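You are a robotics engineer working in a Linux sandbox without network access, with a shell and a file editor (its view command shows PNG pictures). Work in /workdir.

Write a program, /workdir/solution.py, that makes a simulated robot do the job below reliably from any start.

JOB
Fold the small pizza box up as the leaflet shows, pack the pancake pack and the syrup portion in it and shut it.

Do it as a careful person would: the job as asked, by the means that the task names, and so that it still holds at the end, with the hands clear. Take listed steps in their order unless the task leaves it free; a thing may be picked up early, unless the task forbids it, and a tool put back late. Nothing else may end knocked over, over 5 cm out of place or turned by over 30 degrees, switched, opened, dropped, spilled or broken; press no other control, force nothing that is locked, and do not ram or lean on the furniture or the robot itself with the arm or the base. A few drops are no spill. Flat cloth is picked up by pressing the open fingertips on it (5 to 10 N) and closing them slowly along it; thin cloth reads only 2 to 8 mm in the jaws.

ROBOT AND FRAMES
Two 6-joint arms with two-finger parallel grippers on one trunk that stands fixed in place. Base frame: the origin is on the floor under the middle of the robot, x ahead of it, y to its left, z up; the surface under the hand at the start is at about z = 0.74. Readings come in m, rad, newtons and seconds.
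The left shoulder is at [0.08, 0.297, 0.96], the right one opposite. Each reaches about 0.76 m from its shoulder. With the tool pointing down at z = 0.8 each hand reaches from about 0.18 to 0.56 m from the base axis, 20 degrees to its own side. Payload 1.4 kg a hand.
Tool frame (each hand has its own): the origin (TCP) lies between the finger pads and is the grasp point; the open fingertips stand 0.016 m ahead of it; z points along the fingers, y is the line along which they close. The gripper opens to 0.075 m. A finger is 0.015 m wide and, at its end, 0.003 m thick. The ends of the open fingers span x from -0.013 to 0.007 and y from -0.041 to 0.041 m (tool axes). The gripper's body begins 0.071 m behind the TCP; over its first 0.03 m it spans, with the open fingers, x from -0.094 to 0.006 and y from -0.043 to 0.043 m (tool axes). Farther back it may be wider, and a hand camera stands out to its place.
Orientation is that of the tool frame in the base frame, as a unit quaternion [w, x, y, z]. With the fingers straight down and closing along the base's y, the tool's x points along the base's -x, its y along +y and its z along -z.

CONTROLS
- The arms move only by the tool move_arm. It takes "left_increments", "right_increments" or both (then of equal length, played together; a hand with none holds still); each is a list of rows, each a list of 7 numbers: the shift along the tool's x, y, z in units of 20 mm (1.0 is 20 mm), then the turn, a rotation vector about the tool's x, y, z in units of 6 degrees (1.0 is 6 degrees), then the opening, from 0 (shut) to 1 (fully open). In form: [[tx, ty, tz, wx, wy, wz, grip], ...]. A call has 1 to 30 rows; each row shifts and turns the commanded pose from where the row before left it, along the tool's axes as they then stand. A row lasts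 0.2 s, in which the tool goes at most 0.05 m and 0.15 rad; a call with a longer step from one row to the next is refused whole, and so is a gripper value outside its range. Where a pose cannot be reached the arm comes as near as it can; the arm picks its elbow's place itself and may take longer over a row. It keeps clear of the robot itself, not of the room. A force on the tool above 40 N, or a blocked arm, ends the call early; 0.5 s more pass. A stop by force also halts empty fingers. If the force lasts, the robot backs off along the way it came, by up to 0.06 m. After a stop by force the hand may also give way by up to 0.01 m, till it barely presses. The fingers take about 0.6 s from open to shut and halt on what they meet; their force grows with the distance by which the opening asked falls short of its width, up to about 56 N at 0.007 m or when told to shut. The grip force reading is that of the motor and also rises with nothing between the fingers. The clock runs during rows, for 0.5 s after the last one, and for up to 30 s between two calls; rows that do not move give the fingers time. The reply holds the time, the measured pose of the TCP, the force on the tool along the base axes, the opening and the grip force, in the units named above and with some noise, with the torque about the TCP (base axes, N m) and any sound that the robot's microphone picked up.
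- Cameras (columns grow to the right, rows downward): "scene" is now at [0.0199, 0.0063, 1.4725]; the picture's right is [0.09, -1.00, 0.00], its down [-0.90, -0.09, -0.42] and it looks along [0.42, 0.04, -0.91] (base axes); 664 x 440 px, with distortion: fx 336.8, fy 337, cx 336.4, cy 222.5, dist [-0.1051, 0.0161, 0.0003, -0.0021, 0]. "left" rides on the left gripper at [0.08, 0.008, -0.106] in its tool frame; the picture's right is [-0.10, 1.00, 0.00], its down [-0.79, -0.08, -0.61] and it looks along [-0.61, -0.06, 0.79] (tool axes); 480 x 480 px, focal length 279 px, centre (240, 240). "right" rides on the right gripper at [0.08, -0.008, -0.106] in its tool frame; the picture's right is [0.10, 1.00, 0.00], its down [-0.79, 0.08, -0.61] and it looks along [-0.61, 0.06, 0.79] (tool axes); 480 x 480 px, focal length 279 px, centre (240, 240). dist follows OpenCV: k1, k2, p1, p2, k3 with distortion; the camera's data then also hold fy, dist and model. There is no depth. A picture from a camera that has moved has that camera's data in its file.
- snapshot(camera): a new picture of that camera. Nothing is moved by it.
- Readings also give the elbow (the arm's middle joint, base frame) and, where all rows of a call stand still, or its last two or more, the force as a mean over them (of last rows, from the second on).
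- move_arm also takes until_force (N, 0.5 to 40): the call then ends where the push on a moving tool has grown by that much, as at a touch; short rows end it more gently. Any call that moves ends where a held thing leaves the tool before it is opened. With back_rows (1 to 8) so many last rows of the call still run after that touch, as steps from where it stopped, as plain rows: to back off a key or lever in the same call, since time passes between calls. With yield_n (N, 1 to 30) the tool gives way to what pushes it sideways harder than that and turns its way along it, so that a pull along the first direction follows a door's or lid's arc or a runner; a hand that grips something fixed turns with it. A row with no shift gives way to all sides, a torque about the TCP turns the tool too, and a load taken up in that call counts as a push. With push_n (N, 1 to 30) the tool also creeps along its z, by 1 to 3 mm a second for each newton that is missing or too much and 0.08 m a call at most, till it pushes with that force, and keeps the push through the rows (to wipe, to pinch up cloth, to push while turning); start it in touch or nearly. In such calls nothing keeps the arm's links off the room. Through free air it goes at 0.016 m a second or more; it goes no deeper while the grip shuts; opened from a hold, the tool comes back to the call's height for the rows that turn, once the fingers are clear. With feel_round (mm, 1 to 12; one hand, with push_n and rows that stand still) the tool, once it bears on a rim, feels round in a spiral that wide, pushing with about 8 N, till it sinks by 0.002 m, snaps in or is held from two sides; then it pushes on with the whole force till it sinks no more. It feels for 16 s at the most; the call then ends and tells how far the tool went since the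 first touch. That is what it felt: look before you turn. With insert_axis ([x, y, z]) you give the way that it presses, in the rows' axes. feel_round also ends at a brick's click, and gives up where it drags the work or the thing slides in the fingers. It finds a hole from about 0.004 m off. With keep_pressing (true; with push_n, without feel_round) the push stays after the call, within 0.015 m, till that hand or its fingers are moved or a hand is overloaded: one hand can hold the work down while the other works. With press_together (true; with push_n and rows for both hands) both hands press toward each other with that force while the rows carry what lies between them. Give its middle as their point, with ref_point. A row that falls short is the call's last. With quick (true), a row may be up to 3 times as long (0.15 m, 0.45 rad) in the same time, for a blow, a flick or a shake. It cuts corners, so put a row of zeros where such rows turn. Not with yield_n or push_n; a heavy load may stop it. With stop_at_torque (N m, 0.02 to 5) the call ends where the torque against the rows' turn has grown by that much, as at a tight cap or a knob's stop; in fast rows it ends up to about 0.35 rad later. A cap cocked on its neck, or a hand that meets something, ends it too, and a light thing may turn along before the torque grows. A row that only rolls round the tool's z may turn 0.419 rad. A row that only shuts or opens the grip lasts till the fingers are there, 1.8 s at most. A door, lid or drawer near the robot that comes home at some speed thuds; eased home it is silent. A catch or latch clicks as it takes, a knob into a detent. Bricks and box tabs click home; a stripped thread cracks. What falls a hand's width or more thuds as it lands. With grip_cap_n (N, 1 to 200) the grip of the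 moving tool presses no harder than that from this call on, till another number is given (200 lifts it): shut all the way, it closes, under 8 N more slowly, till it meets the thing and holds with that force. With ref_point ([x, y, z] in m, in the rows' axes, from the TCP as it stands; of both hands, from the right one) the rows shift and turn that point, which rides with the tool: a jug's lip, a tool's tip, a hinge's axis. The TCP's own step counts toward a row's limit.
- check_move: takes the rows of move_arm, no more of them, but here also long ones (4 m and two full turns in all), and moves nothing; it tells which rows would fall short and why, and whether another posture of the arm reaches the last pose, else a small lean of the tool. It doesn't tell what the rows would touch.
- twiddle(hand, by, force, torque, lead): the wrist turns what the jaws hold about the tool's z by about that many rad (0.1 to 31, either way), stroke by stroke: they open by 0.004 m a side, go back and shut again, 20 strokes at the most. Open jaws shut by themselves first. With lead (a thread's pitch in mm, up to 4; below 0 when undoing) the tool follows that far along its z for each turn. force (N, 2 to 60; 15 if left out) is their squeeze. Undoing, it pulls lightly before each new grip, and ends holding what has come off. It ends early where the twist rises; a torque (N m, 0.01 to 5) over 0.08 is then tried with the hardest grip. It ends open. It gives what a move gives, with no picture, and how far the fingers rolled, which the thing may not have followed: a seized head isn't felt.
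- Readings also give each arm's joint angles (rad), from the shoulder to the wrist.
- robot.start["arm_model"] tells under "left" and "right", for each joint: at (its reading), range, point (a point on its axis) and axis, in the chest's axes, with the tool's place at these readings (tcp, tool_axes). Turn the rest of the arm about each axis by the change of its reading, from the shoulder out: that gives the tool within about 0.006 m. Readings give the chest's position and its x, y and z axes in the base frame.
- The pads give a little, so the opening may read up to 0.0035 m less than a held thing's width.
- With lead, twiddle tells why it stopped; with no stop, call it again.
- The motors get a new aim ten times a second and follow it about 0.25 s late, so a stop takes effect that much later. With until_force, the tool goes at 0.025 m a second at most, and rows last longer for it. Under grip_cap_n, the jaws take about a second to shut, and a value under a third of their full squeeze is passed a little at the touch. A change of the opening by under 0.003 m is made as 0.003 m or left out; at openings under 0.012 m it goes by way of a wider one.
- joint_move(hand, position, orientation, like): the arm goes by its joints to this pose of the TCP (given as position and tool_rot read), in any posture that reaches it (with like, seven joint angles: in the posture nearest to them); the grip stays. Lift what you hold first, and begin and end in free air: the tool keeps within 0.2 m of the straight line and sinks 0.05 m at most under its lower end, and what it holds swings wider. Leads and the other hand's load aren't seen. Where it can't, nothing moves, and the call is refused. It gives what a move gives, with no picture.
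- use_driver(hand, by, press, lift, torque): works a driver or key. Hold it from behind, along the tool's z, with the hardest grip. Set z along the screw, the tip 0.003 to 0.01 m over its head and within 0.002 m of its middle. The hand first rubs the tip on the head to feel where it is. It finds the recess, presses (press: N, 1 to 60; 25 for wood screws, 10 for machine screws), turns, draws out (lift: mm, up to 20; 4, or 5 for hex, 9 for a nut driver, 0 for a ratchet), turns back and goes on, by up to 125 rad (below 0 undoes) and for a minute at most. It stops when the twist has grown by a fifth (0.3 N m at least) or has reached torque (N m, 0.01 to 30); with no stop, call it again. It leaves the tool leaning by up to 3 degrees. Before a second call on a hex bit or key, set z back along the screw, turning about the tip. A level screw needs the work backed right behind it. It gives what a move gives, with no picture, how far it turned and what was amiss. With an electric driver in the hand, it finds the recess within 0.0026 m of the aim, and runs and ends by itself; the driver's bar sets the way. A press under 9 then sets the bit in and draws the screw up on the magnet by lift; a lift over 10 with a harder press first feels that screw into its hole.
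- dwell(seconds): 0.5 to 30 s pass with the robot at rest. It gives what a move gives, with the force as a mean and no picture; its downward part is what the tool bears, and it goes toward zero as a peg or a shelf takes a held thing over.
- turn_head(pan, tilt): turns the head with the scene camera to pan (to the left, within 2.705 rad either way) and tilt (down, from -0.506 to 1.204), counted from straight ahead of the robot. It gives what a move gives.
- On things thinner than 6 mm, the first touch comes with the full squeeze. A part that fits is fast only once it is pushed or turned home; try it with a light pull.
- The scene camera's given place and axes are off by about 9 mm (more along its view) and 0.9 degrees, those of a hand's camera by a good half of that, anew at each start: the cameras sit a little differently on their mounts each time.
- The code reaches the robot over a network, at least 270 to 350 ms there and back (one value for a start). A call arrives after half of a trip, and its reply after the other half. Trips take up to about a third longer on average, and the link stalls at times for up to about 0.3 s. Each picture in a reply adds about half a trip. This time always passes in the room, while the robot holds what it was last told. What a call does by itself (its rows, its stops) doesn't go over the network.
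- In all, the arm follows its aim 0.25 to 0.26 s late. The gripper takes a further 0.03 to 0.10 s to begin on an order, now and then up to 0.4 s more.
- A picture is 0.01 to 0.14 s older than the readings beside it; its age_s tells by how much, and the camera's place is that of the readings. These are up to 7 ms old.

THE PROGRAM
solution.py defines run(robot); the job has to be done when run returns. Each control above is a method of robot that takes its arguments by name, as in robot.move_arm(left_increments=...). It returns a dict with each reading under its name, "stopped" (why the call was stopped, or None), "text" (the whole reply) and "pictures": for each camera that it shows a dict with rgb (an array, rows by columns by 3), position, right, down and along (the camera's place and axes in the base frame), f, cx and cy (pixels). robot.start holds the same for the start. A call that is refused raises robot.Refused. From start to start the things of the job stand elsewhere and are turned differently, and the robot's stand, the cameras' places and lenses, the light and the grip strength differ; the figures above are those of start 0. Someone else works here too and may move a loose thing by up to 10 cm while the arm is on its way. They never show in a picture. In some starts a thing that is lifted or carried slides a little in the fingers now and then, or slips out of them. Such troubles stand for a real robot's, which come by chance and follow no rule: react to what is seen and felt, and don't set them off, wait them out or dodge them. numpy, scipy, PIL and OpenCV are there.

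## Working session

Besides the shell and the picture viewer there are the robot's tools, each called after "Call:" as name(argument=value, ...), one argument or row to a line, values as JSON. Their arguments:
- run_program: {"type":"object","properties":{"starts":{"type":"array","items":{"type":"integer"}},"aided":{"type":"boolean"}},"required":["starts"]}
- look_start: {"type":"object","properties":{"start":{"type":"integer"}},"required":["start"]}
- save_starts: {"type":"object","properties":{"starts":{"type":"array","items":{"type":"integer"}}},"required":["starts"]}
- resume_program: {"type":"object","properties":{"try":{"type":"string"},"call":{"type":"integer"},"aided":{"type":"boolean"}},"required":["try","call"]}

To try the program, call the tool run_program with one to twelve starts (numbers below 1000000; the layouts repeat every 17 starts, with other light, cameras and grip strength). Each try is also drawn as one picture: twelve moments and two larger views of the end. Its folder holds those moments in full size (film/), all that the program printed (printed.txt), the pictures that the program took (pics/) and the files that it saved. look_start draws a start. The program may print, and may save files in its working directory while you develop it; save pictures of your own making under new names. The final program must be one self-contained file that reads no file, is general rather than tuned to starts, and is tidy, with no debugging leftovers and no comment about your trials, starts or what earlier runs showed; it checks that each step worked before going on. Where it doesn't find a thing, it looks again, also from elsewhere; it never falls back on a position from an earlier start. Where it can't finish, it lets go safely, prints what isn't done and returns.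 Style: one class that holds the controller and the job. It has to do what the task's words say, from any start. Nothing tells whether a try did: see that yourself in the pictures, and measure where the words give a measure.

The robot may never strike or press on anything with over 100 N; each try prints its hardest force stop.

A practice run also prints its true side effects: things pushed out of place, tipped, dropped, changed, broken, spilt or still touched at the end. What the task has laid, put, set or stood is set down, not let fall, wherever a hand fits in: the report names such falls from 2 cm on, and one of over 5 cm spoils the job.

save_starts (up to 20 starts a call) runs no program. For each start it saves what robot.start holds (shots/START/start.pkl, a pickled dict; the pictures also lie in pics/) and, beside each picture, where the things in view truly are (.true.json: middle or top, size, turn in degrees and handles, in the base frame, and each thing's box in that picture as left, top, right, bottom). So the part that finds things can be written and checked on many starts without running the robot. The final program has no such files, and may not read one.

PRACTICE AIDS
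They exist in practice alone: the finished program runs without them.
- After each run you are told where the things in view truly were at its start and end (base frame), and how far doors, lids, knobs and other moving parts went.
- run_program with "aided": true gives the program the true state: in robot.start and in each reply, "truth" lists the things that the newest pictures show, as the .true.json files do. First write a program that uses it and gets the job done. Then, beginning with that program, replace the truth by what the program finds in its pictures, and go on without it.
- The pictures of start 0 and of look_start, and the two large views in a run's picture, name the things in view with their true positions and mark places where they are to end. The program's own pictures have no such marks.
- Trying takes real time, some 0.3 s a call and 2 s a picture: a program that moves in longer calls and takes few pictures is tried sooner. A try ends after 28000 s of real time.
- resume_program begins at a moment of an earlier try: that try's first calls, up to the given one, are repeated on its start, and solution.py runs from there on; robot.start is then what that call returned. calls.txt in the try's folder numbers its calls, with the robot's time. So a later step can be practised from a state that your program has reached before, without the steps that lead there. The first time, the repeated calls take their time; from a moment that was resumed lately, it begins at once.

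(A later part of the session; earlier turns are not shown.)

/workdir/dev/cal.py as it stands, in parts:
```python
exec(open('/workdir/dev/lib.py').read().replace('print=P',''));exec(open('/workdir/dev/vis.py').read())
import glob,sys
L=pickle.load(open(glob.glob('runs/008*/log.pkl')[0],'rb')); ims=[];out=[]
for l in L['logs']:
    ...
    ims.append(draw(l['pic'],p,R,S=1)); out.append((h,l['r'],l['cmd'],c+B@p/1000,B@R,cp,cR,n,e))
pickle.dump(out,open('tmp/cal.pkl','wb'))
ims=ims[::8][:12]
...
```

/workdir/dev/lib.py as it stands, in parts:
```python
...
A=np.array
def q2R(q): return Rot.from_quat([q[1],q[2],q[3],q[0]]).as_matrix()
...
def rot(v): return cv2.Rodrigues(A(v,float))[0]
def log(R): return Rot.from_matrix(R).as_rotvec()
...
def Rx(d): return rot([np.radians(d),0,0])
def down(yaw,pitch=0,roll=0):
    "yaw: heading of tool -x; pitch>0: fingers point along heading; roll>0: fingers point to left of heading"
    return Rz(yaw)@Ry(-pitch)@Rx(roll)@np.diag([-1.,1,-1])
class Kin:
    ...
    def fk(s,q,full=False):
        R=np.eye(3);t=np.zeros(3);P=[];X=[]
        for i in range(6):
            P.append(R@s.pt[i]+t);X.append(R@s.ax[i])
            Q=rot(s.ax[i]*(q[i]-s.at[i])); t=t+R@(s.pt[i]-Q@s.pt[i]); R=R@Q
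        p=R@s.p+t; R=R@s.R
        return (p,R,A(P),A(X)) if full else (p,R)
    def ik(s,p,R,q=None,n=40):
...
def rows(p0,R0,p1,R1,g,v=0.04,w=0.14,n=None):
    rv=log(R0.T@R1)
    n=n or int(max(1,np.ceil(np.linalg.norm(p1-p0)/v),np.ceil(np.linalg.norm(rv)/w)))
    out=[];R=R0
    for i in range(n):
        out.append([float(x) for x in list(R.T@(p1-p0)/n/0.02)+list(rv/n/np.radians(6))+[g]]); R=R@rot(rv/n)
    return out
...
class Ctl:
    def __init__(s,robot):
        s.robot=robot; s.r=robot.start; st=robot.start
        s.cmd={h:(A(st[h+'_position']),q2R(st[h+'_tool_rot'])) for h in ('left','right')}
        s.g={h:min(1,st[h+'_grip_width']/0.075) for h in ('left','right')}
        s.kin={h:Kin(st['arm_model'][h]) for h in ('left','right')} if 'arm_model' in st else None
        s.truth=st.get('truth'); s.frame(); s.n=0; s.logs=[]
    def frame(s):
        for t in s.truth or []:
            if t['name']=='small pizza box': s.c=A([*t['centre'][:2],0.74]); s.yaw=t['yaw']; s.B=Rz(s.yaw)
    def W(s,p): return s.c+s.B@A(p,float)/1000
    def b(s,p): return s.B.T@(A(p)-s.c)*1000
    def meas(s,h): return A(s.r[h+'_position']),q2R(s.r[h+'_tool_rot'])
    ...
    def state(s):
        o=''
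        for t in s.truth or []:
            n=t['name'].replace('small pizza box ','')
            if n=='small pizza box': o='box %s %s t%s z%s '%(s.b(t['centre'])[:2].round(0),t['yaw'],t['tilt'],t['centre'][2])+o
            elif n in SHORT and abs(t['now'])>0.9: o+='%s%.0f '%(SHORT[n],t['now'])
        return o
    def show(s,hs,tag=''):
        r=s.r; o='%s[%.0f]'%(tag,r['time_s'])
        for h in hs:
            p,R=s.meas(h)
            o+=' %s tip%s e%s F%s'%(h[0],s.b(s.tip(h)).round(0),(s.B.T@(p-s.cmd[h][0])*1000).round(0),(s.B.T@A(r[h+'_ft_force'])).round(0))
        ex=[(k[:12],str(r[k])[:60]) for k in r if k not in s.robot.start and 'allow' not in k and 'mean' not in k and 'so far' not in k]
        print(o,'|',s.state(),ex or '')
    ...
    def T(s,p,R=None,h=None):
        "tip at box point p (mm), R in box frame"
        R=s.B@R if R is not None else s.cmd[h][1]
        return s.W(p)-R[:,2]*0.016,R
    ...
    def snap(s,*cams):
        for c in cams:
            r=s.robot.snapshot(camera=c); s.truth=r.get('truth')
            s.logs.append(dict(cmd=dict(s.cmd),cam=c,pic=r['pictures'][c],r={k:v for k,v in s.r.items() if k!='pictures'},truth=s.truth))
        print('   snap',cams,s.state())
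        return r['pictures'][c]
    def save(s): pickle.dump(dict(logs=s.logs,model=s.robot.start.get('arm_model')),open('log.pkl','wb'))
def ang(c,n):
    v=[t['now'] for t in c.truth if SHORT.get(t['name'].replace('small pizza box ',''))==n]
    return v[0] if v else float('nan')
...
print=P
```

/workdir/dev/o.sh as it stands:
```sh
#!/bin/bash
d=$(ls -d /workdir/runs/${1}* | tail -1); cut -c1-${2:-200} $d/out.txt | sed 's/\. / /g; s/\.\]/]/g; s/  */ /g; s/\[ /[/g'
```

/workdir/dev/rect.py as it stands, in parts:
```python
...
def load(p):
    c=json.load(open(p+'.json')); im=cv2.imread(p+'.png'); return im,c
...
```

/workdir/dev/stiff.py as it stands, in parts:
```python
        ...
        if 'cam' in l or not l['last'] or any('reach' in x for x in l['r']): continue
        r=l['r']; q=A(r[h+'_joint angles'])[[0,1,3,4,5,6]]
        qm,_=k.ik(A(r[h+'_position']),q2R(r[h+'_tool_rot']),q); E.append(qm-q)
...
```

```bash
cd /workdir; cat > dev/cal2.py <<'EOF'
exec(open('/workdir/dev/lib.py').read().replace('print=P',''));exec(open('/workdir/dev/vis.py').read())
import glob,sys
from scipy.optimize import least_squares
L=pickle.load(open(glob.glob('runs/008*/log.pkl')[0],'rb')); D=pickle.load(open('tmp/cal.pkl','rb'))
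for h in ('left','right'):
    k=Kin(L['model'][h]); S=[]
    for (hh,r,cmd,p,R,cp,cR,n,e) in D:
        if hh!=h: continue
        tp,tR=A(r[h+'_position']),q2R(r[h+'_tool_rot'])
        q=A(r[h+'_joint angles'])[[0,1,3,4,5,6]]; q,_=k.ik(tp,tR,q); qc,_=k.ik(*cmd[h],q)
        S.append((q,(q-qc)*A([80,80,80,10,10,10]),p,R,tR.T@(cp-tp),tR.T@cR,np.linalg.norm(r[h+'_ft_force'])>4.5 or r[h+'_position'][2]<0.762))
    mp=np.mean([s[4] for s in S],0); mR=Rot.from_matrix([s[5] for s in S]).mean().as_matrix()
    print(h,'mount',mp,np.std([s[4] for s in S],0)); print(mR)
    def res(x,S,mode):
        o=[]
        for q,tau,p,R,_,_,ct in S:
            qq=q+x[:6]
            if 'sag' in mode:
                p_,R_,Pj,X=k.fk(q,True)
                pts=[(Pj[1]+Pj[2])/2,(Pj[2]+Pj[3])/2,Pj[4],(Pj[5]*2+p_)/3]; ms=[1.4,1.0,0.5,1.0]
                g=A([sum(m*np.cross(pt-Pj[j],[0,0,-9.81])@X[j] for m,pt,jj in zip(ms,pts,[1,2,3,5]) if jj>=j) for j in range(6)])
                qq=qq+x[18:24]*g*0.1
            if 'ext' in mode: qq=qq+x[24:30]*tau*0.1
            if 'gain' in mode: qq=qq+x[30:36]*(q-S[0][0])
            a,Q=k.fk(qq); cp=a+Q@(mp+x[6:9]); cR=Q@rot(x[9:12])@mR
            b0=A([0.3,0,0.74]); cp=b0+rot(x[15:18])@(cp-b0)+x[12:15]; cR=rot(x[15:18])@cR
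            t=mR.T@(A([0,0,.016])-mp)
            o+=list((cp+cR@t-p-R@t)*1000)+list(np.degrees(log(cR@R.T))*3)
        return np.r_[o,x/A([.05]*6+[.006]*3+[.01]*3+[.0007]*3+[.0005,.0005,.004]+[.3]*12+[0.03]*6)*0.5]
    for mode,SS in [('',[s for s in S if not s[6]]),('sag',[s for s in S if not s[6]]),('sag gain',[s for s in S if not s[6]]),('sag ext',S)]:
        f=least_squares(res,np.zeros(36),args=(SS,mode),x_scale=0.01); e=f.fun[:-36].reshape(-1,6)
        print(mode,len(SS),'rms mm',e[:,:3].std(0).round(2),'deg',(e[:,3:].std(0)/3).round(2),'max',np.abs(e[:,:3]).max().round(1)); x=f.x
        print('  off',np.degrees(x[:6]).round(1),'cam',(x[6:9]*1000).round(1),np.degrees(x[9:12]).round(1),'base',(x[12:15]*1000).round(1),np.degrees(x[15:18]).round(1),'sag',x[18:24].round(3),'ext',x[24:30].round(3),x[30:].round(3))
EOF
python3 dev/cal2.py
```

```text
left mount [ 0.0804  0.0079 -0.1077] [0.0004 0.0006 0.0004]
[[-0.0982 -0.7875 -0.6084]
 [ 0.9952 -0.0769 -0.061 ]
 [ 0.0013 -0.6115  0.7913]]
 21 rms mm [0.81 1.41 0.98] deg [0.13 0.18 0.33] max 3.7
  off [-1.7  0.4  0.6  0.7 -2.2  0.7] cam [-5.7 -4.   8.5] [-0.2  0.5  0. ] base [ 1.5 -0.3 -0.2] [ 0.1 -0.1 -0.7] sag [0. 0. 0. 0. 0. 0.] ext [0. 0. 0. 0. 0. 0.] [0. 0. 0. 0. 0. 0.]
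sag 21 rms mm [0.64 1.35 0.92] deg [0.14 0.18 0.32] max 3.5
  off [-1.7 -0.3  0.3  0.9 -2.2  0.8] cam [-5.3 -3.7  9.3] [-0.3  0.5  0. ] base [ 2.  -0.8 -0.6] [ 0.1 -0.  -0.8] sag [-0.     0.01   0.012  0.064  0.053  0.451] ext [0. 0. 0. 0. 0. 0.] [0. 0. 0. 0. 0. 0.]
sag gain 21 rms mm [0.69 1.12 0.97] deg [0.14 0.17 0.32] max 2.6
  off [-1.6  2.  -0.4  0.4 -2.2  0.9] cam [-5.1 -3.7  7. ] [-0.3  0.5  0. ] base [ 1.2  0.1 -0.2] [ 0.1 -0.  -0.7] sag [-0.    -0.036  0.035  0.043  0.107  0.164] ext [-0.  0. -0.  0.  0.  0.] [-0.016  0.022 -0.003  0.     0.005 -0.   ]
sag ext 43 rms mm [0.72 1.1  0.88] deg [0.15 0.15 0.27] max 3.2
  off [-1.7 -0.2  0.5  0.8 -2.3  0.9] cam [-5.1 -3.6  8.9] [-0.3  0.4  0. ] base [ 1.9 -0.2 -1.1] [ 0.1 -0.1 -1. ] sag [0.    0.006 0.009 0.072 0.028 0.387] ext [0.041 0.011 0.007 0.058 0.079 0.014] [0. 0. 0. 0. 0. 0.]
right mount [ 0.0805 -0.0067 -0.1059] [0.0008 0.0008 0.0003]
[[ 0.0962 -0.7875 -0.6087]
 [ 0.9954  0.0756  0.0595]
 [-0.0008 -0.6116  0.7912]]
 22 rms mm [1.24 0.76 1.13] deg [0.18 0.18 0.18] max 3.0
  off [ 1.9 -1.1  1.6 -6.1  0.7  3. ] cam [-5.  -0.7  1.7] [0.1 0.2 0.1] base [-8.9 -6.6  0.1] [-0.  -0.1 -1.8] sag [0. 0. 0. 0. 0. 0.] ext [0. 0. 0. 0. 0. 0.] [0. 0. 0. 0. 0. 0.]
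sag 22 rms mm [1.04 0.8  0.71] deg [0.2  0.25 0.19] max 2.5
  off [ 1.7 -4.4  2.7 -6.1  0.7  3.3] cam [-4.2 -0.6  3.2] [0.2 0.4 0.1] base [-6.  -4.2 -1.3] [-0.  -0.1 -1.4] sag [-0.     0.041 -0.     0.019  0.274  0.055] ext [0. 0. 0. 0. 0. 0.] [0. 0. 0. 0. 0. 0.]
sag gain 22 rms mm [0.76 0.78 0.62] deg [0.19 0.25 0.22] max 1.9
  off [ 1.7 -0.8  3.8 -7.   0.7  3.1] cam [-4.5 -1.2  2.4] [0.2 0.4 0.2] base [-4.4 -2.  -0.4] [-0.  -0.  -1.4] sag [-0.    -0.056 -0.013  0.211  0.267  0.22 ] ext [-0.  0.  0. -0.  0. -0.] [ 0.012  0.048 -0.023  0.004  0.005  0.003]
sag ext 43 rms mm [0.97 0.76 0.65] deg [0.13 0.18 0.2 ] max 2.5
  off [ 1.7 -3.7  2.3 -6.   0.6  2.9] cam [-4.7 -0.8  2.4] [0.2 0.4 0.1] base [-7.2 -5.  -1.9] [-0.  -0.1 -1.6] sag [-0.     0.034 -0.002  0.029  0.219 -0.086] ext [ 0.028 -0.     0.002 -0.     0.117  0.026] [0. 0. 0. 0. 0. 0.]
```

```bash
cd /workdir; cat > dev/ctl2.py <<'EOF'
KP=A([80,80,80,10,10,10.])
TIP=A([0,0,0.016])
CAL15={'left':(np.radians([-1.7,0.4,0.6,0.7,-2.2,0.7]),A([1.5,-.3,-.2])/1000,np.radians([.1,-.1,-.7])),
       'right':(np.radians([1.9,-1.1,1.6,-6.1,0.7,3.0]),A([-8.9,-6.6,.1])/1000,np.radians([0,-.1,-1.8]))}
class C2(Ctl):
    "targets are true tip poses in the box frame (mm) with a force on the work (N)"
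    def __init__(s,robot,model=None):
        Ctl.__init__(s,robot); s.cal=CAL15
        if model: s.kin={h:Kin(model[h]) for h in model}
        s.qc={h:s.q(h) for h in s.cmd}; s.tgt={}
        for h in s.cmd: s.sync(h)
    def q(s,h):
        return s.kin[h].ik(*s.meas(h),A(s.r[h+'_joint angles'])[[0,1,3,4,5,6]])[0]
    def true(s,h,q=None):
        off,t,w=s.cal[h]; p,R=s.kin[h].fk((s.q(h) if q is None else q)+off); b0=A([.3,0,.74])
        return b0+rot(w)@(p+R@TIP-b0)+t,rot(w)@R
    def tip(s,h): return s.true(h)[0]
    def sync(s,h): s.tgt[h]=(*s.true(h),np.zeros(3)); s.qc[h]=s.q(h); s.cmd[h]=s.meas(h)
    def solve(s,h,p,R,F,q0):
        off,t,w=s.cal[h]; b0=A([.3,0,.74]); Q=rot(w).T; p=b0+Q@(p-t-b0); R=Q@R
        q,e=s.kin[h].ik(p-R@TIP,R,q0+off)
        _,_,Pj,X=s.kin[h].fk(q,True)
        return q-off,(np.cross(X,p-Pj)@(Q@F))/KP,e
    def show(s,hs,tag=''):
        r=s.r; o='%s[%.0f]'%(tag,r['time_s'])
        for h in hs:
            p,R=s.true(h)
            o+=' %s tip%s e%s F%s'%(h[0],s.b(p).round(0),(s.B.T@(p-s.tgt[h][0])*1000).round(0),(-s.B.T@A(r[h+'_ft_force'])).round(0))
            if s.g[h]>0 or r[h+'_grip_width']>0.001: o+=' w%.0f'%(r[h+'_grip_width']*1000)
        ex=[(k[:12],str(r[k])[:60]) for k in r if k not in s.robot.start and 'allow' not in k and 'mean' not in k and 'so far' not in k]
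        print(o,'|',s.state(),ex or '')
    def mv(s,tag='',v=0.04,w=0.12,quiet=False,kw={},**paths):
        "paths: hand -> list of dict(p,R,F,g,n)"
        out={}
        for h,path in paths.items():
            out[h]=[]
            for wp in ([path] if isinstance(path,dict) else path):
                p0,R0,F0=s.tgt[h]
                p1=s.W(wp['p']) if 'p' in wp else p0+s.B@A(wp.get('d',[0,0,0]))/1000; R1=s.B@wp['R'] if 'R' in wp else R0; F1=s.B@A(wp.get('F',[0,0,0]),float); g=wp.get('g',s.g[h])
                rv=log(R0.T@R1); n=wp.get('n') or int(max(1,np.ceil(np.linalg.norm(p1-p0)/wp.get('v',v)),np.ceil(np.linalg.norm(rv)/w),np.ceil(np.linalg.norm(F1-F0)/4)))
                for i in range(1,n+1):
                    u=i/n; q,dq,e=s.solve(h,p0+(p1-p0)*u,R0@rot(rv*u),F0+(F1-F0)*u,s.qc[h]); s.qc[h]=q
                    if e>2e-3: print('  IK fail',h,round(e,3),q.round(2))
                    out[h].append((*s.kin[h].fk(q+dq),g))
                s.tgt[h]=(p1,R1,F1); s.g[h]=g
        n=max(map(len,out.values()))
        P_={h:[] for h in out}; prev={h:s.cmd[h] for h in out}
        for i in range(n):
            cur={h:out[h][min(i,len(out[h])-1)] for h in out}
            k=max(len(rows(*prev[h],*cur[h],0.048,0.145)) for h in out)
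            for h in out: P_[h].append((*cur[h],k)); prev[h]=cur[h][:2]
        s.run(P_,tag,quiet=quiet,**kw)
        if s.r['stopped'] or any('out of reach' in k for k in s.r):
            if quiet: s.show(list(out),'!!')
            for h in out: s.sync(h)
def D(p=None,R=None,F=None,g=None,**k):
    return {a:b for a,b in dict(p=p,R=R,F=F,g=g,**k).items() if b is not None}
EOF
cat > dev/e8.py <<'EOF'
def run(robot):
    c=C2(robot)
    c.mv(left=D([0,-40,120],down(180-45,20),g=0),right=D([0,380,100],down(180,0,0),g=0),quiet=True)
    c.mv(left=D([0,215,15],down(180-50,30)),quiet=True)
    c.mv(left=[D([0,215,3],v=0.005),D(F=[0,0,-6]),D(F=[0,0,-24])])
    c.snap('left')
    c.frame()
    R=down(180,0,10)
    c.mv(right=D([0,358,15],R),quiet=True)
    c.mv(right=[D([0,358,0],v=0.005),D(F=[0,0,-3])])
    c.mv(right=[D([0,346,0],F=[0,-2,-2],v=0.004),D(F=[0,-12,-1])])
    c.snap('right')
    for th in [4,8,12,16,20,25,30,35,40,50,60]:
        a=np.radians(th); u=A([0,np.cos(a),np.sin(a)]); n=A([0,-np.sin(a),np.cos(a)])
        c.mv(right=D(A([0,303.7,0.])+42.3*u,F=-12*u+2*n,n=2),tag=str(th))
        if th in (20,40,60): c.snap('right')
        if ang(c,'FL')<1 and th>8: break
    c.mv(right=D(d=[0,0,0]))
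    c.mv(right=D(d=[0,30,0]))
    c.snap('right')
    c.mv(right=D([0,360,5]))
    for y in (310,290,270):
        c.mv(right=D([0,y,22],v=0.01,F=[0,-2,0])); c.snap('right')
        c.mv(right=D([0,350,22],v=0.02))
    c.r=robot.dwell(seconds=20); c.snap('right')
    c.save()
EOF
cat dev/lib.py dev/ctl2.py dev/e8.py > solution.py
```

```text
(no output)
```

Call:
run_program(
  starts=[15],
  aided=true,
)

```text
start 15: the program ran to its end; ended at 64 s after 31 calls; force stops 0; side effects: pancake box lid is still touched; picture: runs/009_start15/film.png
truly, at the start (base frame, m): small pizza box middle [0.366, 0.077, 0.741], turned -177.0 degrees; pancake pack middle [0.451, 0.386, 0.751], turned 76.0 degrees; small pizza box inside top [0.366, 0.075, 0.743], turned -177.0 degrees; syrup portion middle [0.339, -0.407, 0.749], turned 131.0 degrees; small pizza box lid flap middle [0.384, -0.244, 0.741], turned to 0.0 degrees (shut 90.0, open 0.0); small pizza box right lid wing middle [0.282, -0.151, 0.741], turned to 0.0 degrees (shut 90.0, open 0.0); small pizza box inner wall middle [0.356, 0.246, 0.741], turned to -0.0 degrees (shut 90.0, open 0.0); small pizza box wall top middle [0.358, 0.218, 0.741], turned to -0.0 degrees (shut 90.0, open 0.0); small pizza box lid middle [0.378, -0.142, 0.741], turned to 0.0 degrees (shut 90.0, open 0.0); small pizza box right front ear middle [0.252, 0.183, 0.741], turned to -0.0 degrees (shut 90.0, open 0.0); small pizza box front wall middle [0.359, 0.189, 0.741], turned to -0.0 degrees (shut 90.0, open 0.0); small pizza box left lid wing middle [0.475, -0.14, 0.741], turned to 0.0 degrees (shut 90.0, open 0.0)
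truly, at the end (base frame, m): small pizza box middle [0.366, 0.078, 0.742], turned -177.0 degrees; pancake pack middle [0.451, 0.386, 0.751], turned 76.0 degrees; small pizza box inside top [0.366, 0.076, 0.743], turned -177.0 degrees; syrup portion middle [0.339, -0.407, 0.749], turned 131.0 degrees; small pizza box lid middle [0.378, -0.141, 0.741], turned to 0.1 degrees (shut 90.0, open 0.0); small pizza box lid flap middle [0.384, -0.243, 0.741], turned to 0.1 degrees (shut 90.0, open 0.0); small pizza box back wall middle [0.372, -0.034, 0.741], turned to -0.1 degrees (shut 90.0, open 0.0); small pizza box right lid wing middle [0.282, -0.15, 0.742], turned to 0.2 degrees (shut 90.0, open 0.0); small pizza box left lid wing middle [0.475, -0.139, 0.742], turned to 0.2 degrees (shut 90.0, open 0.0); small pizza box right back ear middle [0.265, -0.04, 0.741], turned to 0.0 degrees (shut 90.0, open 0.0); small pizza box left back ear middle [0.479, -0.028, 0.742], turned to -0.0 degrees (shut 90.0, open 0.0); small pizza box right side middle [0.259, 0.072, 0.741], turned to 0.0 degrees (shut 90.0, open 0.0); small pizza box right front ear middle [0.252, 0.184, 0.742], turned to 0.0 degrees (shut 90.0, open 0.0); small pizza box left front ear middle [0.466, 0.196, 0.742], turned to -0.0 degrees (shut 90.0, open 0.0); leaflet middle [0.764, 0.061, 0.873], turned -78.0 degrees
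truly, parts that move: small pizza box lid flap turns from 90 (shut) to 0 (open) degrees: 0 at the start, 0 to 12.7 on the way, 0.1 at the end; small pizza box right lid wing turns from 90 (shut) to 0 (open) degrees: 0 at the start, 0 to 0.2 on the way, 0.2 at the end; small pizza box inner wall turns from 90 (shut) to 0 (open) degrees: -0 at the start, -0 to -0 on the way, -0 at the end; small pizza box wall top turns from 90 (shut) to 0 (open) degrees: -0 at the start, -0 to -0 on the way, -0 at the end; small pizza box lid turns from 90 (shut) to 0 (open) degrees: 0 at the start, 0 to 0.1 on the way, 0.1 at the end; small pizza box right front ear turns from 90 (shut) to 0 (open) degrees: -0 at the start, -0 to -0 on the way, 0 at the end; small pizza box front wall turns from 90 (shut) to 0 (open) degrees: -0 at the start, -0 to -0 on the way, 0 at the end; small pizza box left lid wing turns from 90 (shut) to 0 (open) degrees: 0 at the start, 0 to 0.2 on the way, 0.2 at the end
```

```bash
cd /workdir; dev/o.sh | grep -v snap
```

```text
[8] l tip[6 210 -1] e[6 -5 -4] F[-1 -2 -25] | box [0 0] -177.0 t0 z0.741 
[12] r tip[1 357 -2] e[1 -1 -2] F[-0 -0 -3] | box [0 0] -177.0 t0 z0.742 
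[14] r tip[3 339 -0] e[3 -7 -0] F[-1 -12 0] | box [0 0] -177.0 t0 z0.742 
4[16] r tip[3 338 3] e[3 -8 0] F[-1 -11 1] | box [0 0] -177.0 t0 z0.742 FL5 
8[18] r tip[3 338 4] e[3 -8 -2] F[1 -11 0] | box [-0 -1] -177.0 t0 z0.742 FL7 
12[19] r tip[3 338 5] e[3 -7 -4] F[-0 -11 0] | box [-0 -1] -177.0 t0 z0.742 FL8 
16[20] r tip[3 338 6] e[3 -7 -5] F[-1 -11 0] | box [-0 -1] -177.0 t0 z0.742 FL10 
20[21] r tip[3 337 7] e[3 -6 -7] F[-0 -10 0] | box [-0 -1] -177.0 t0 z0.742 FL11 
25[23] r tip[3 337 8] e[3 -5 -9] F[-1 -10 2] | box [-0 -1] -177.0 t0 z0.742 FL13 
30[25] r tip[5 292 20] e[5 -49 -1] F[3 -0 1] | box [-0 -1] -177.0 t0 z0.742 
[26] r tip[0 340 20] e[0 -1 -1] F[3 -0 1] | box [-0 -1] -177.0 t0 z0.742 
[27] r tip[0 371 21] e[0 1 -0] F[-1 -0 0] | box [-0 -1] -177.0 t0 z0.742 
[29] r tip[-1 363 6] e[-1 3 1] F[-2 0 -0] | box [-0 -1] -177.0 t0 z0.742 
[31] r tip[2 302 21] e[2 -8 -1] F[0 0 -0] | box [-0 -1] -177.0 t0 z0.742 
[33] r tip[-2 348 23] e[-2 -2 1] F[1 0 0] | box [-0 -1] -177.0 t0 z0.742 
[35] r tip[1 281 23] e[1 -9 1] F[0 -1 0] | box [-0 -1] -177.0 t0 z0.742 
[38] r tip[0 348 22] e[0 -2 0] F[1 1 0] | box [-0 -1] -177.0 t0 z0.742 
[40] r tip[-1 277 24] e[-1 7 2] F[-1 -7 -4] | box [-0 -1] -177.0 t0 z0.742 
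[43] r tip[-0 348 21] e[-0 -2 -1] F[2 -0 0] | box [-0 -1] -177.0 t0 z0.742 
```

```bash
cd /workdir; cat > dev/e9.py <<'EOF'
def run(robot):
    c=C2(robot)
    c.mv(left=D([0,-40,120],down(180-45,20),g=0),right=D([0,380,100],down(180,0,0),g=0),quiet=True)
    c.mv(left=D([0,118,15],down(180-55,30)),quiet=True)
    c.mv(left=[D([0,118,3],v=0.005),D(F=[0,0,-6]),D(F=[0,0,-20])])
    c.frame()
    R=down(180,0,15)
    c.mv(right=D([0,358,15],R),quiet=True)
    c.mv(right=[D([0,358,0],v=0.005),D(F=[0,0,-3])],quiet=True)
    c.mv(right=[D([0,346,0],F=[0,-2,-2],v=0.004),D(F=[0,-7,-1])])
    for th in [3,6,10,15,20,25,30,35,40,45,50]:
        a=np.radians(th); u=A([0,np.cos(a),np.sin(a)]); n=A([0,-np.sin(a),np.cos(a)])
        c.mv(right=D(A([0,140.6,0.])+205*u,down(180,0,15+th*0.4),F=-7*u+1*n,n=3),tag=str(th))
        if th in (20,40,50): c.snap('right')
        if ang(c,'LID')<1 and th>8: break
    c.mv(right=D(d=[0,0,0]))
    c.mv(right=D(d=[0,50,0]))
    c.snap('right','left')
    c.r=robot.dwell(seconds=20); c.snap('right','left','scene')
    c.save()
EOF
cat dev/lib.py dev/ctl2.py dev/e9.py > solution.py
```

```text
(no output)
```

Call:
run_program(
  starts=[15],
  aided=true,
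)

```text
start 15: the program ran to its end; ended at 45 s after 18 calls; force stops 0; side effects: pancake box back is still touched; picture: runs/010_start15/film.png
truly, at the start (base frame, m): small pizza box middle [0.366, 0.077, 0.741], turned -177.0 degrees; pancake pack middle [0.451, 0.386, 0.751], turned 76.0 degrees; small pizza box inside top [0.366, 0.075, 0.743], turned -177.0 degrees; syrup portion middle [0.339, -0.407, 0.749], turned 131.0 degrees; small pizza box lid flap middle [0.384, -0.244, 0.741], turned to 0.0 degrees (shut 90.0, open 0.0); small pizza box right lid wing middle [0.282, -0.151, 0.741], turned to 0.0 degrees (shut 90.0, open 0.0); small pizza box inner wall middle [0.356, 0.246, 0.741], turned to -0.0 degrees (shut 90.0, open 0.0); small pizza box wall top middle [0.358, 0.218, 0.741], turned to -0.0 degrees (shut 90.0, open 0.0); small pizza box lid middle [0.378, -0.142, 0.741], turned to 0.0 degrees (shut 90.0, open 0.0); small pizza box right front ear middle [0.252, 0.183, 0.741], turned to -0.0 degrees (shut 90.0, open 0.0); small pizza box front wall middle [0.359, 0.189, 0.741], turned to -0.0 degrees (shut 90.0, open 0.0); small pizza box left lid wing middle [0.475, -0.14, 0.741], turned to 0.0 degrees (shut 90.0, open 0.0)
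truly, at the end (base frame, m): small pizza box middle [0.366, 0.077, 0.741], turned -177.0 degrees; small pizza box inside top [0.366, 0.075, 0.743], turned -177.0 degrees; syrup portion middle [0.339, -0.407, 0.749], turned 131.0 degrees; small pizza box back wall middle [0.372, -0.035, 0.741], turned to -0.0 degrees (shut 90.0, open 0.0); small pizza box lid flap middle [0.384, -0.244, 0.743], turned to 0.9 degrees (shut 90.0, open 0.0); small pizza box right back ear middle [0.265, -0.041, 0.742], turned to 0.1 degrees (shut 90.0, open 0.0); small pizza box left back ear middle [0.479, -0.029, 0.742], turned to 0.1 degrees (shut 90.0, open 0.0); small pizza box lid middle [0.378, -0.142, 0.742], turned to 0.3 degrees (shut 90.0, open 0.0); small pizza box right lid wing middle [0.282, -0.151, 0.742], turned to 0.1 degrees (shut 90.0, open 0.0); small pizza box right side middle [0.259, 0.071, 0.742], turned to 0.1 degrees (shut 90.0, open 0.0); small pizza box left lid wing middle [0.475, -0.14, 0.742], turned to 0.0 degrees (shut 90.0, open 0.0); small pizza box left side middle [0.473, 0.083, 0.742], turned to 0.1 degrees (shut 90.0, open 0.0); small pizza box front wall middle [0.359, 0.189, 0.742], turned to -0.0 degrees (shut 90.0, open 0.0); small pizza box right front ear middle [0.252, 0.183, 0.742], turned to -0.0 degrees (shut 90.0, open 0.0); small pizza box wall top middle [0.358, 0.218, 0.742], turned to -0.0 degrees (shut 90.0, open 0.0); small pizza box inner wall middle [0.356, 0.246, 0.742], turned to -0.0 degrees (shut 90.0, open 0.0)
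truly, parts that move: small pizza box lid flap turns from 90 (shut) to 0 (open) degrees: 0 at the start, 0 to 2 on the way, 0.9 at the end; small pizza box right lid wing turns from 90 (shut) to 0 (open) degrees: 0 at the start, 0 to 0.1 on the way, 0.1 at the end; small pizza box inner wall turns from 90 (shut) to 0 (open) degrees: -0 at the start, -0 to -0 on the way, -0 at the end; small pizza box wall top turns from 90 (shut) to 0 (open) degrees: -0 at the start, -0 to -0 on the way, -0 at the end; small pizza box lid turns from 90 (shut) to 0 (open) degrees: 0 at the start, 0 to 9.5 on the way, 0.3 at the end; small pizza box right front ear turns from 90 (shut) to 0 (open) degrees: -0 at the start, -0 to -0 on the way, -0 at the end; small pizza box front wall turns from 90 (shut) to 0 (open) degrees: -0 at the start, -0 to -0 on the way, -0 at the end; small pizza box left lid wing turns from 90 (shut) to 0 (open) degrees: 0 at the start, 0 to 0 on the way, 0 at the end
```

```bash
cd /workdir; dev/o.sh
```

```text
[8] l tip[5 114 0] e[5 -4 -3] F[-1 -1 -20] | box [0 0] -177.0 t0 z0.741 
[13] r tip[-0 340 -0] e[-0 -6 -0] F[-1 -7 -1] | box [0 0] -177.0 t0 z0.741 
3[14] r tip[0 339 12] e[0 -6 1] F[-2 -5 -1] | box [0 0] -177.0 t0 z0.741 LID4 
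6[16] r tip[-0 338 22] e[-0 -6 0] F[0 -6 -0] | box [0 0] -177.0 t0 z0.741 LID6 
10[17] r tip[0 337 35] e[0 -6 -1] F[2 -5 1] | box [0 0] -177.0 t0 z0.741 FL2 LID10 
15[18] r tip[7 310 56] e[7 -29 3] F[-1 -0 0] | box [0 0] -177.0 t0 z0.741 FL1 
[20] r tip[1 339 52] e[1 1 -1] F[3 -0 1] | box [0 0] -177.0 t0 z0.741 FL1 
[21] r tip[-1 389 54] e[-1 -0 0] F[-1 -0 -1] | box [0 0] -177.0 t0 z0.741 FL1 
 snap ('right', 'left') box [0 0] -177.0 t0 z0.741 FL1 
 snap ('right', 'left', 'scene') box [0 0] -177.0 t0 z0.741 
```

```bash
cd /workdir; ls runs/009*/pics runs/007*/pics | grep png | tr '\n' ' '; python3 -c "
import cv2,glob,numpy as np
fs=[sorted(glob.glob('runs/009*/pics/*right.png'))[i] for i in (1,2)]+[sorted(glob.glob('runs/007*/pics/*right.png'))[i] for i in (2,4)]
ims=[]
for f in fs:
    im=cv2.imread(f)[::-1,::-1][225:305,200:280]; im=cv2.resize(im,None,fx=6,fy=6,interpolation=cv2.INTER_CUBIC); ims.append((255*(im/255.)**0.6).astype(np.uint8))
cv2.imwrite('tmp/a.png',np.hstack(ims))"
```

```text
000_left.png 000_right.png 000_scene.png 005_right.png 010_right.png 020_right.png 026_right.png 036_right.png 043_right.png 053_right.png 059_right.png 069_right.png 075_right.png 079_right.png 000_left.png 000_right.png 000_scene.png 005_left.png 010_right.png 018_right.png 024_right.png 027_right.png 031_right.png 035_right.png 040_right.png 
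```

View /workdir/tmp/a.png

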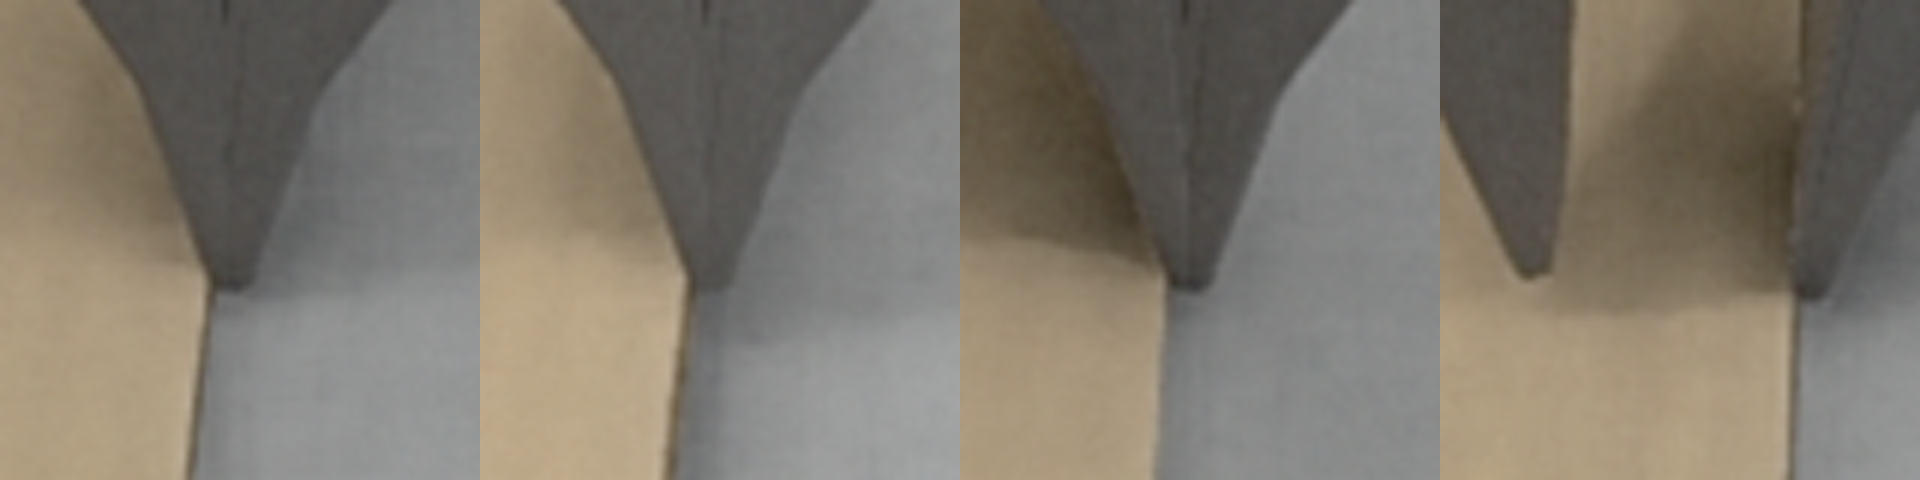

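```bash
cd /workdir; cat > dev/e10.py <<'EOF'
def run(robot):
    c=C2(robot)
    c.mv(left=D([0,-40,120],down(180-45,20),g=0),right=D([0,380,100],down(180,0,0),g=0),quiet=True)
    c.mv(left=D([0,118,15],down(180-55,30)),quiet=True)
    c.mv(left=[D([0,118,3],v=0.005),D(F=[0,0,-6]),D(F=[0,0,-25])])
    c.frame()
    for name,R,g,N,follow in [('roll0 N7',down(180,0,0),0,7,0),('roll0 N12',down(180,0,0),0,12,0),('pad',down(180,0,10),0.3,7,0),('camside',down(90,-15,0),0,7,0),('follow',down(180,0,0),0,7,-1),('roll-10',down(180,0,-10),0,7,0)]:
        o=R@A([0,-g*37.5,0]); o*=-1 if o[1]>0 else 1
        c.mv(right=[D(o+[0,365,40],R,g=g),D(o+[0,360,15],R)],quiet=True)
        c.mv(right=[D(o+[0,360,0],v=0.005),D(F=[0,0,-3])],quiet=True)
        c.mv(right=[D(o+[0,346,0],F=[0,-2,-2],v=0.004),D(F=[0,-N,-1])],tag=name)
        res=[]
        for th in list(range(2,30,2)):
            a=np.radians(th); u=A([0,np.cos(a),np.sin(a)]); n=A([0,-np.sin(a),np.cos(a)])
            c.mv(right=D(o+A([0,140.6,0.])+205*u,Rx(follow*th*-1)@R,F=-N*u+0.5*n,n=4),quiet=True)
            f=-c.B.T@A(c.r['right_ft_force'])
            res.append('%.1f/%.1f(%.0f,%.1f)'%(ang(c,'LID'),ang(c,'FL'),-f@u,f@n))
            if ang(c,'LID')<th-6 and th>6: break
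        else:
            print(*res); break
        print(*res)
        c.mv(right=D(d=[0,30,10]),quiet=True)
    c.mv(right=D(d=[0,0,0]))
    c.mv(right=D(d=[0,50,0]))
    c.r=robot.dwell(seconds=20); c.snap('right','left','scene')
    c.save()
EOF
cat dev/lib.py dev/ctl2.py dev/e10.py > solution.py
```

```text
(no output)
```

Call:
run_program(
  starts=[15],
  aided=true,
)

```text
start 15: the program ran to its end; ended at 62 s after 26 calls; force stops 0; side effects: pancake box back is still touched; picture: runs/011_start15/film.png
truly, at the start (base frame, m): small pizza box middle [0.366, 0.077, 0.741], turned -177.0 degrees; pancake pack middle [0.451, 0.386, 0.751], turned 76.0 degrees; small pizza box inside top [0.366, 0.075, 0.743], turned -177.0 degrees; syrup portion middle [0.339, -0.407, 0.749], turned 131.0 degrees; small pizza box lid flap middle [0.384, -0.244, 0.741], turned to 0.0 degrees (shut 90.0, open 0.0); small pizza box right lid wing middle [0.282, -0.151, 0.741], turned to 0.0 degrees (shut 90.0, open 0.0); small pizza box inner wall middle [0.356, 0.246, 0.741], turned to -0.0 degrees (shut 90.0, open 0.0); small pizza box wall top middle [0.358, 0.218, 0.741], turned to -0.0 degrees (shut 90.0, open 0.0); small pizza box lid middle [0.378, -0.142, 0.741], turned to 0.0 degrees (shut 90.0, open 0.0); small pizza box right front ear middle [0.252, 0.183, 0.741], turned to -0.0 degrees (shut 90.0, open 0.0); small pizza box front wall middle [0.359, 0.189, 0.741], turned to -0.0 degrees (shut 90.0, open 0.0); small pizza box left lid wing middle [0.475, -0.14, 0.741], turned to 0.0 degrees (shut 90.0, open 0.0)
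truly, at the end (base frame, m): small pizza box middle [0.366, 0.077, 0.741], turned -177.0 degrees; small pizza box inside top [0.366, 0.075, 0.743], turned -177.0 degrees; syrup portion middle [0.339, -0.407, 0.749], turned 131.0 degrees; small pizza box back wall middle [0.372, -0.035, 0.741], turned to -0.1 degrees (shut 90.0, open 0.0); small pizza box right back ear middle [0.265, -0.041, 0.742], turned to 0.1 degrees (shut 90.0, open 0.0); small pizza box lid flap middle [0.384, -0.243, 0.759], turned to 1.0 degrees (shut 90.0, open 0.0); small pizza box lid middle [0.378, -0.141, 0.749], turned to 5.4 degrees (shut 90.0, open 0.0); small pizza box left back ear middle [0.479, -0.028, 0.742], turned to 0.1 degrees (shut 90.0, open 0.0); small pizza box right lid wing middle [0.282, -0.15, 0.749], turned to 0.0 degrees (shut 90.0, open 0.0); small pizza box right side middle [0.259, 0.071, 0.742], turned to 0.1 degrees (shut 90.0, open 0.0); small pizza box left lid wing middle [0.475, -0.139, 0.749], turned to 0.0 degrees (shut 90.0, open 0.0); small pizza box left side middle [0.473, 0.083, 0.742], turned to 0.1 degrees (shut 90.0, open 0.0); small pizza box front wall middle [0.359, 0.189, 0.742], turned to -0.0 degrees (shut 90.0, open 0.0); small pizza box right front ear middle [0.252, 0.183, 0.742], turned to -0.0 degrees (shut 90.0, open 0.0); small pizza box wall top middle [0.358, 0.218, 0.742], turned to -0.0 degrees (shut 90.0, open 0.0); small pizza box inner wall middle [0.356, 0.246, 0.742], turned to -0.0 degrees (shut 90.0, open 0.0)
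truly, parts that move: small pizza box lid flap turns from 90 (shut) to 0 (open) degrees: 0 at the start, 0 to 3.4 on the way, 1 at the end; small pizza box right lid wing turns from 90 (shut) to 0 (open) degrees: 0 at the start, 0 to 0 on the way, 0 at the end; small pizza box inner wall turns from 90 (shut) to 0 (open) degrees: -0 at the start, -0 to -0 on the way, -0 at the end; small pizza box wall top turns from 90 (shut) to 0 (open) degrees: -0 at the start, -0 to -0 on the way, -0 at the end; small pizza box lid turns from 90 (shut) to 0 (open) degrees: 0 at the start, 0 to 26.7 on the way, 5.4 at the end; small pizza box right front ear turns from 90 (shut) to 0 (open) degrees: -0 at the start, -0 to -0 on the way, -0 at the end; small pizza box front wall turns from 90 (shut) to 0 (open) degrees: -0 at the start, -0 to -0 on the way, -0 at the end; small pizza box left lid wing turns from 90 (shut) to 0 (open) degrees: 0 at the start, 0 to 0 on the way, 0 at the end
```

```bash
cd /workdir; dev/o.sh "" 400
```

```text
[8] l tip[7 113 -2] e[7 -5 -5] F[-1 -2 -26] | box [0 0] -177.0 t0 z0.741 
roll0 N7[13] r tip[1 341 -2] e[1 -5 -2] F[0 -7 1] | box [0 0] -177.0 t0 z0.741 
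1.7/0.5(6,1.4) 3.6/1.5(5,1.4) 5.4/2.3(5,1.6) 7.1/2.3(5,1.4) 9.0/2.3(6,1.1) 11.0/2.3(6,1.0) 12.8/2.6(5,1.3) 14.7/3.2(5,1.8) 16.7/3.3(6,0.7) 18.4/3.3(5,1.7) 20.5/3.3(6,1.1) 22.6/3.3(5,0.3) 24.2/3.3(5,1.2) 26.7/3.4(7,0.7)
[38] r tip[-0 323 95] e[-0 1 -2] F[0 0 0] | box [0 0] -177.0 t0 z0.741 FL1 LID5 
[39] r tip[-1 370 93] e[-1 -1 -3] F[-1 -0 -0] | box [0 0] -177.0 t0 z0.741 FL1 LID5 
 snap ('right', 'left', 'scene') box [0 0] -177.0 t0 z0.741 FL1 LID5 
```

```bash
cd /workdir; cat > dev/e11.py <<'EOF'
def run(robot):
    c=C2(robot)
    c.mv(left=D([0,-40,120],down(180-45,20),g=0),right=D([60,300,100],down(180+45,0,0),g=0),quiet=True)
    c.mv(left=D([-10,-40,15],down(180-50,30)),quiet=True)
    c.mv(left=[D([-10,-40,3],v=0.005),D(F=[0,0,-6]),D(F=[0,0,-28])])
    c.frame()
    Y=60
    c.mv(right=D([150,Y+60,50],down(270,10,0)),quiet=True)
    for name,R,g,N in [('pad N9',down(270,10,-5),1,9),('out N9',down(270,10,0),0,9),('pad N13',down(270,10,-5),1,13),('out N13',down(270,10,0),0,13),('pad N17',down(270,10,-5),1,17),('out N17',down(270,10,0),0,17)]:
        c.frame()
        o=R@A([0,-g*37.5,0]); o*=-1 if o[0]>0 else 1
        c.mv(right=[D(o+[150,Y,40],R,g=g),D(o+[148,Y,15],R),D(n=3)],quiet=True)
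        c.mv(right=[D(o+[148,Y,0],v=0.005),D(F=[0,0,-3])],quiet=True)
        c.mv(right=[D(o+[133+2*(1-g),Y,0],F=[-2,0,-2],v=0.004),D(F=[-N,0,-1])],left=D(F=[N/3,0,-28]),tag=name)
        c.snap('right')
        res=[]
        for th in list(range(4,46,4)):
            a=np.radians(th); u=A([np.cos(a),0,np.sin(a)]); n=A([-np.sin(a),0,np.cos(a)])
            c.mv(right=D(o+A([81.5+2*(1-g),Y,0.])+51*u,R,F=-N*u+min(4,th/4)*n,n=3),quiet=True)
            f=-c.B.T@A(c.r['right_ft_force'])
            res.append('%.1f(%.0f,%.1f)'%(ang(c,'RS'),-f@u,f@n))
            if ang(c,'RS')<1 and th>6: break
        else:
            print(*res); break
        print(*res)
        c.mv(right=D(d=[10,0,10]),left=D(F=[0,0,-28]),quiet=True)
    c.snap('right')
    c.mv(right=D(d=[0,0,0]),left=D(F=[0,0,-20]))
    c.mv(right=D(d=[25,0,0]))
    for th in (60,80,100,115,130):
        c.mv(right=D(o+[145,Y,15],R),quiet=True)
        a=np.radians(th); u=A([np.cos(a),0,np.sin(a)]); n=A([-np.sin(a),0,np.cos(a)])
        tgt=A([81.5,Y,0])+(51*u if th<90 else 38*u); tgt[2]=min(tgt[2],30)
        c.mv(right=[D(o+[115,Y,25],F=[-3,0,0],v=0.005),D(o+tgt,F=[-6,0,0],v=0.005)],tag='to %d'%th)
        c.snap('right')
        c.mv(right=D(o+[140,Y,30],v=0.02),tag='  free')
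    c.r=robot.dwell(seconds=20); c.snap('right','left','scene')
    c.save()
EOF
cat dev/lib.py dev/ctl2.py dev/e11.py > solution.py
```

```text
(no output)
```

Call:
run_program(
  starts=[15],
  aided=true,
)

```text
start 15: the program ran to its end; ended at 129 s after 73 calls; force stops 2, the hardest at 40 N; side effects: pancake box is still touched; picture: runs/012_start15/film.png
truly, at the start (base frame, m): small pizza box middle [0.366, 0.077, 0.741], turned -177.0 degrees; pancake pack middle [0.451, 0.386, 0.751], turned 76.0 degrees; small pizza box inside top [0.366, 0.075, 0.743], turned -177.0 degrees; syrup portion middle [0.339, -0.407, 0.749], turned 131.0 degrees; small pizza box lid flap middle [0.384, -0.244, 0.741], turned to 0.0 degrees (shut 90.0, open 0.0); small pizza box right lid wing middle [0.282, -0.151, 0.741], turned to 0.0 degrees (shut 90.0, open 0.0); small pizza box inner wall middle [0.356, 0.246, 0.741], turned to -0.0 degrees (shut 90.0, open 0.0); small pizza box wall top middle [0.358, 0.218, 0.741], turned to -0.0 degrees (shut 90.0, open 0.0); small pizza box lid middle [0.378, -0.142, 0.741], turned to 0.0 degrees (shut 90.0, open 0.0); small pizza box right front ear middle [0.252, 0.183, 0.741], turned to -0.0 degrees (shut 90.0, open 0.0); small pizza box front wall middle [0.359, 0.189, 0.741], turned to -0.0 degrees (shut 90.0, open 0.0); small pizza box left lid wing middle [0.475, -0.14, 0.741], turned to 0.0 degrees (shut 90.0, open 0.0)
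truly, at the end (base frame, m): small pizza box middle [0.392, 0.096, 0.741], turned -151.0 degrees; pancake pack middle [0.451, 0.386, 0.751], turned 76.0 degrees; small pizza box inside top [0.393, 0.094, 0.743], turned -151.0 degrees; syrup portion middle [0.339, -0.407, 0.749], turned 131.0 degrees; small pizza box right side middle [0.298, 0.044, 0.742], turned to 0.1 degrees (shut 90.0, open 0.0); small pizza box front wall middle [0.339, 0.194, 0.742], turned to 0.4 degrees (shut 90.0, open 0.0); small pizza box right back ear middle [0.352, -0.054, 0.742], turned to 0.8 degrees (shut 90.0, open 0.0); small pizza box left side middle [0.487, 0.147, 0.742], turned to 0.4 degrees (shut 90.0, open 0.0); small pizza box wall top middle [0.325, 0.22, 0.742], turned to -0.0 degrees (shut 90.0, open 0.0); small pizza box back wall middle [0.446, -0.003, 0.741], turned to 0.0 degrees (shut 90.0, open 0.0); small pizza box right front ear middle [0.245, 0.143, 0.742], turned to 0.5 degrees (shut 90.0, open 0.0); small pizza box inner wall middle [0.311, 0.245, 0.742], turned to -0.0 degrees (shut 90.0, open 0.0); small pizza box left back ear middle [0.54, 0.049, 0.742], turned to 0.4 degrees (shut 90.0, open 0.0); small pizza box right lid wing middle [0.414, -0.146, 0.742], turned to 0.0 degrees (shut 90.0, open 0.0); small pizza box lid middle [0.497, -0.097, 0.741], turned to -0.0 degrees (shut 90.0, open 0.0); small pizza box left lid wing middle [0.584, -0.053, 0.742], turned to 0.1 degrees (shut 90.0, open 0.0)
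truly, parts that move: small pizza box lid flap turns from 90 (shut) to 0 (open) degrees: 0 at the start, 0 to 0 on the way, -0 at the end; small pizza box right lid wing turns from 90 (shut) to 0 (open) degrees: 0 at the start, 0 to 0 on the way, 0 at the end; small pizza box inner wall turns from 90 (shut) to 0 (open) degrees: -0 at the start, -0 to -0 on the way, -0 at the end; small pizza box wall top turns from 90 (shut) to 0 (open) degrees: -0 at the start, -0 to -0 on the way, -0 at the end; small pizza box lid turns from 90 (shut) to 0 (open) degrees: 0 at the start, -0.2 to 0 on the way, -0 at the end; small pizza box right front ear turns from 90 (shut) to 0 (open) degrees: -0 at the start, -0 to 0.5 on the way, 0.5 at the end; small pizza box front wall turns from 90 (shut) to 0 (open) degrees: -0 at the start, -0 to 0.6 on the way, 0.4 at the end; small pizza box left lid wing turns from 90 (shut) to 0 (open) degrees: 0 at the start, 0 to 0.1 on the way, 0.1 at the end
```

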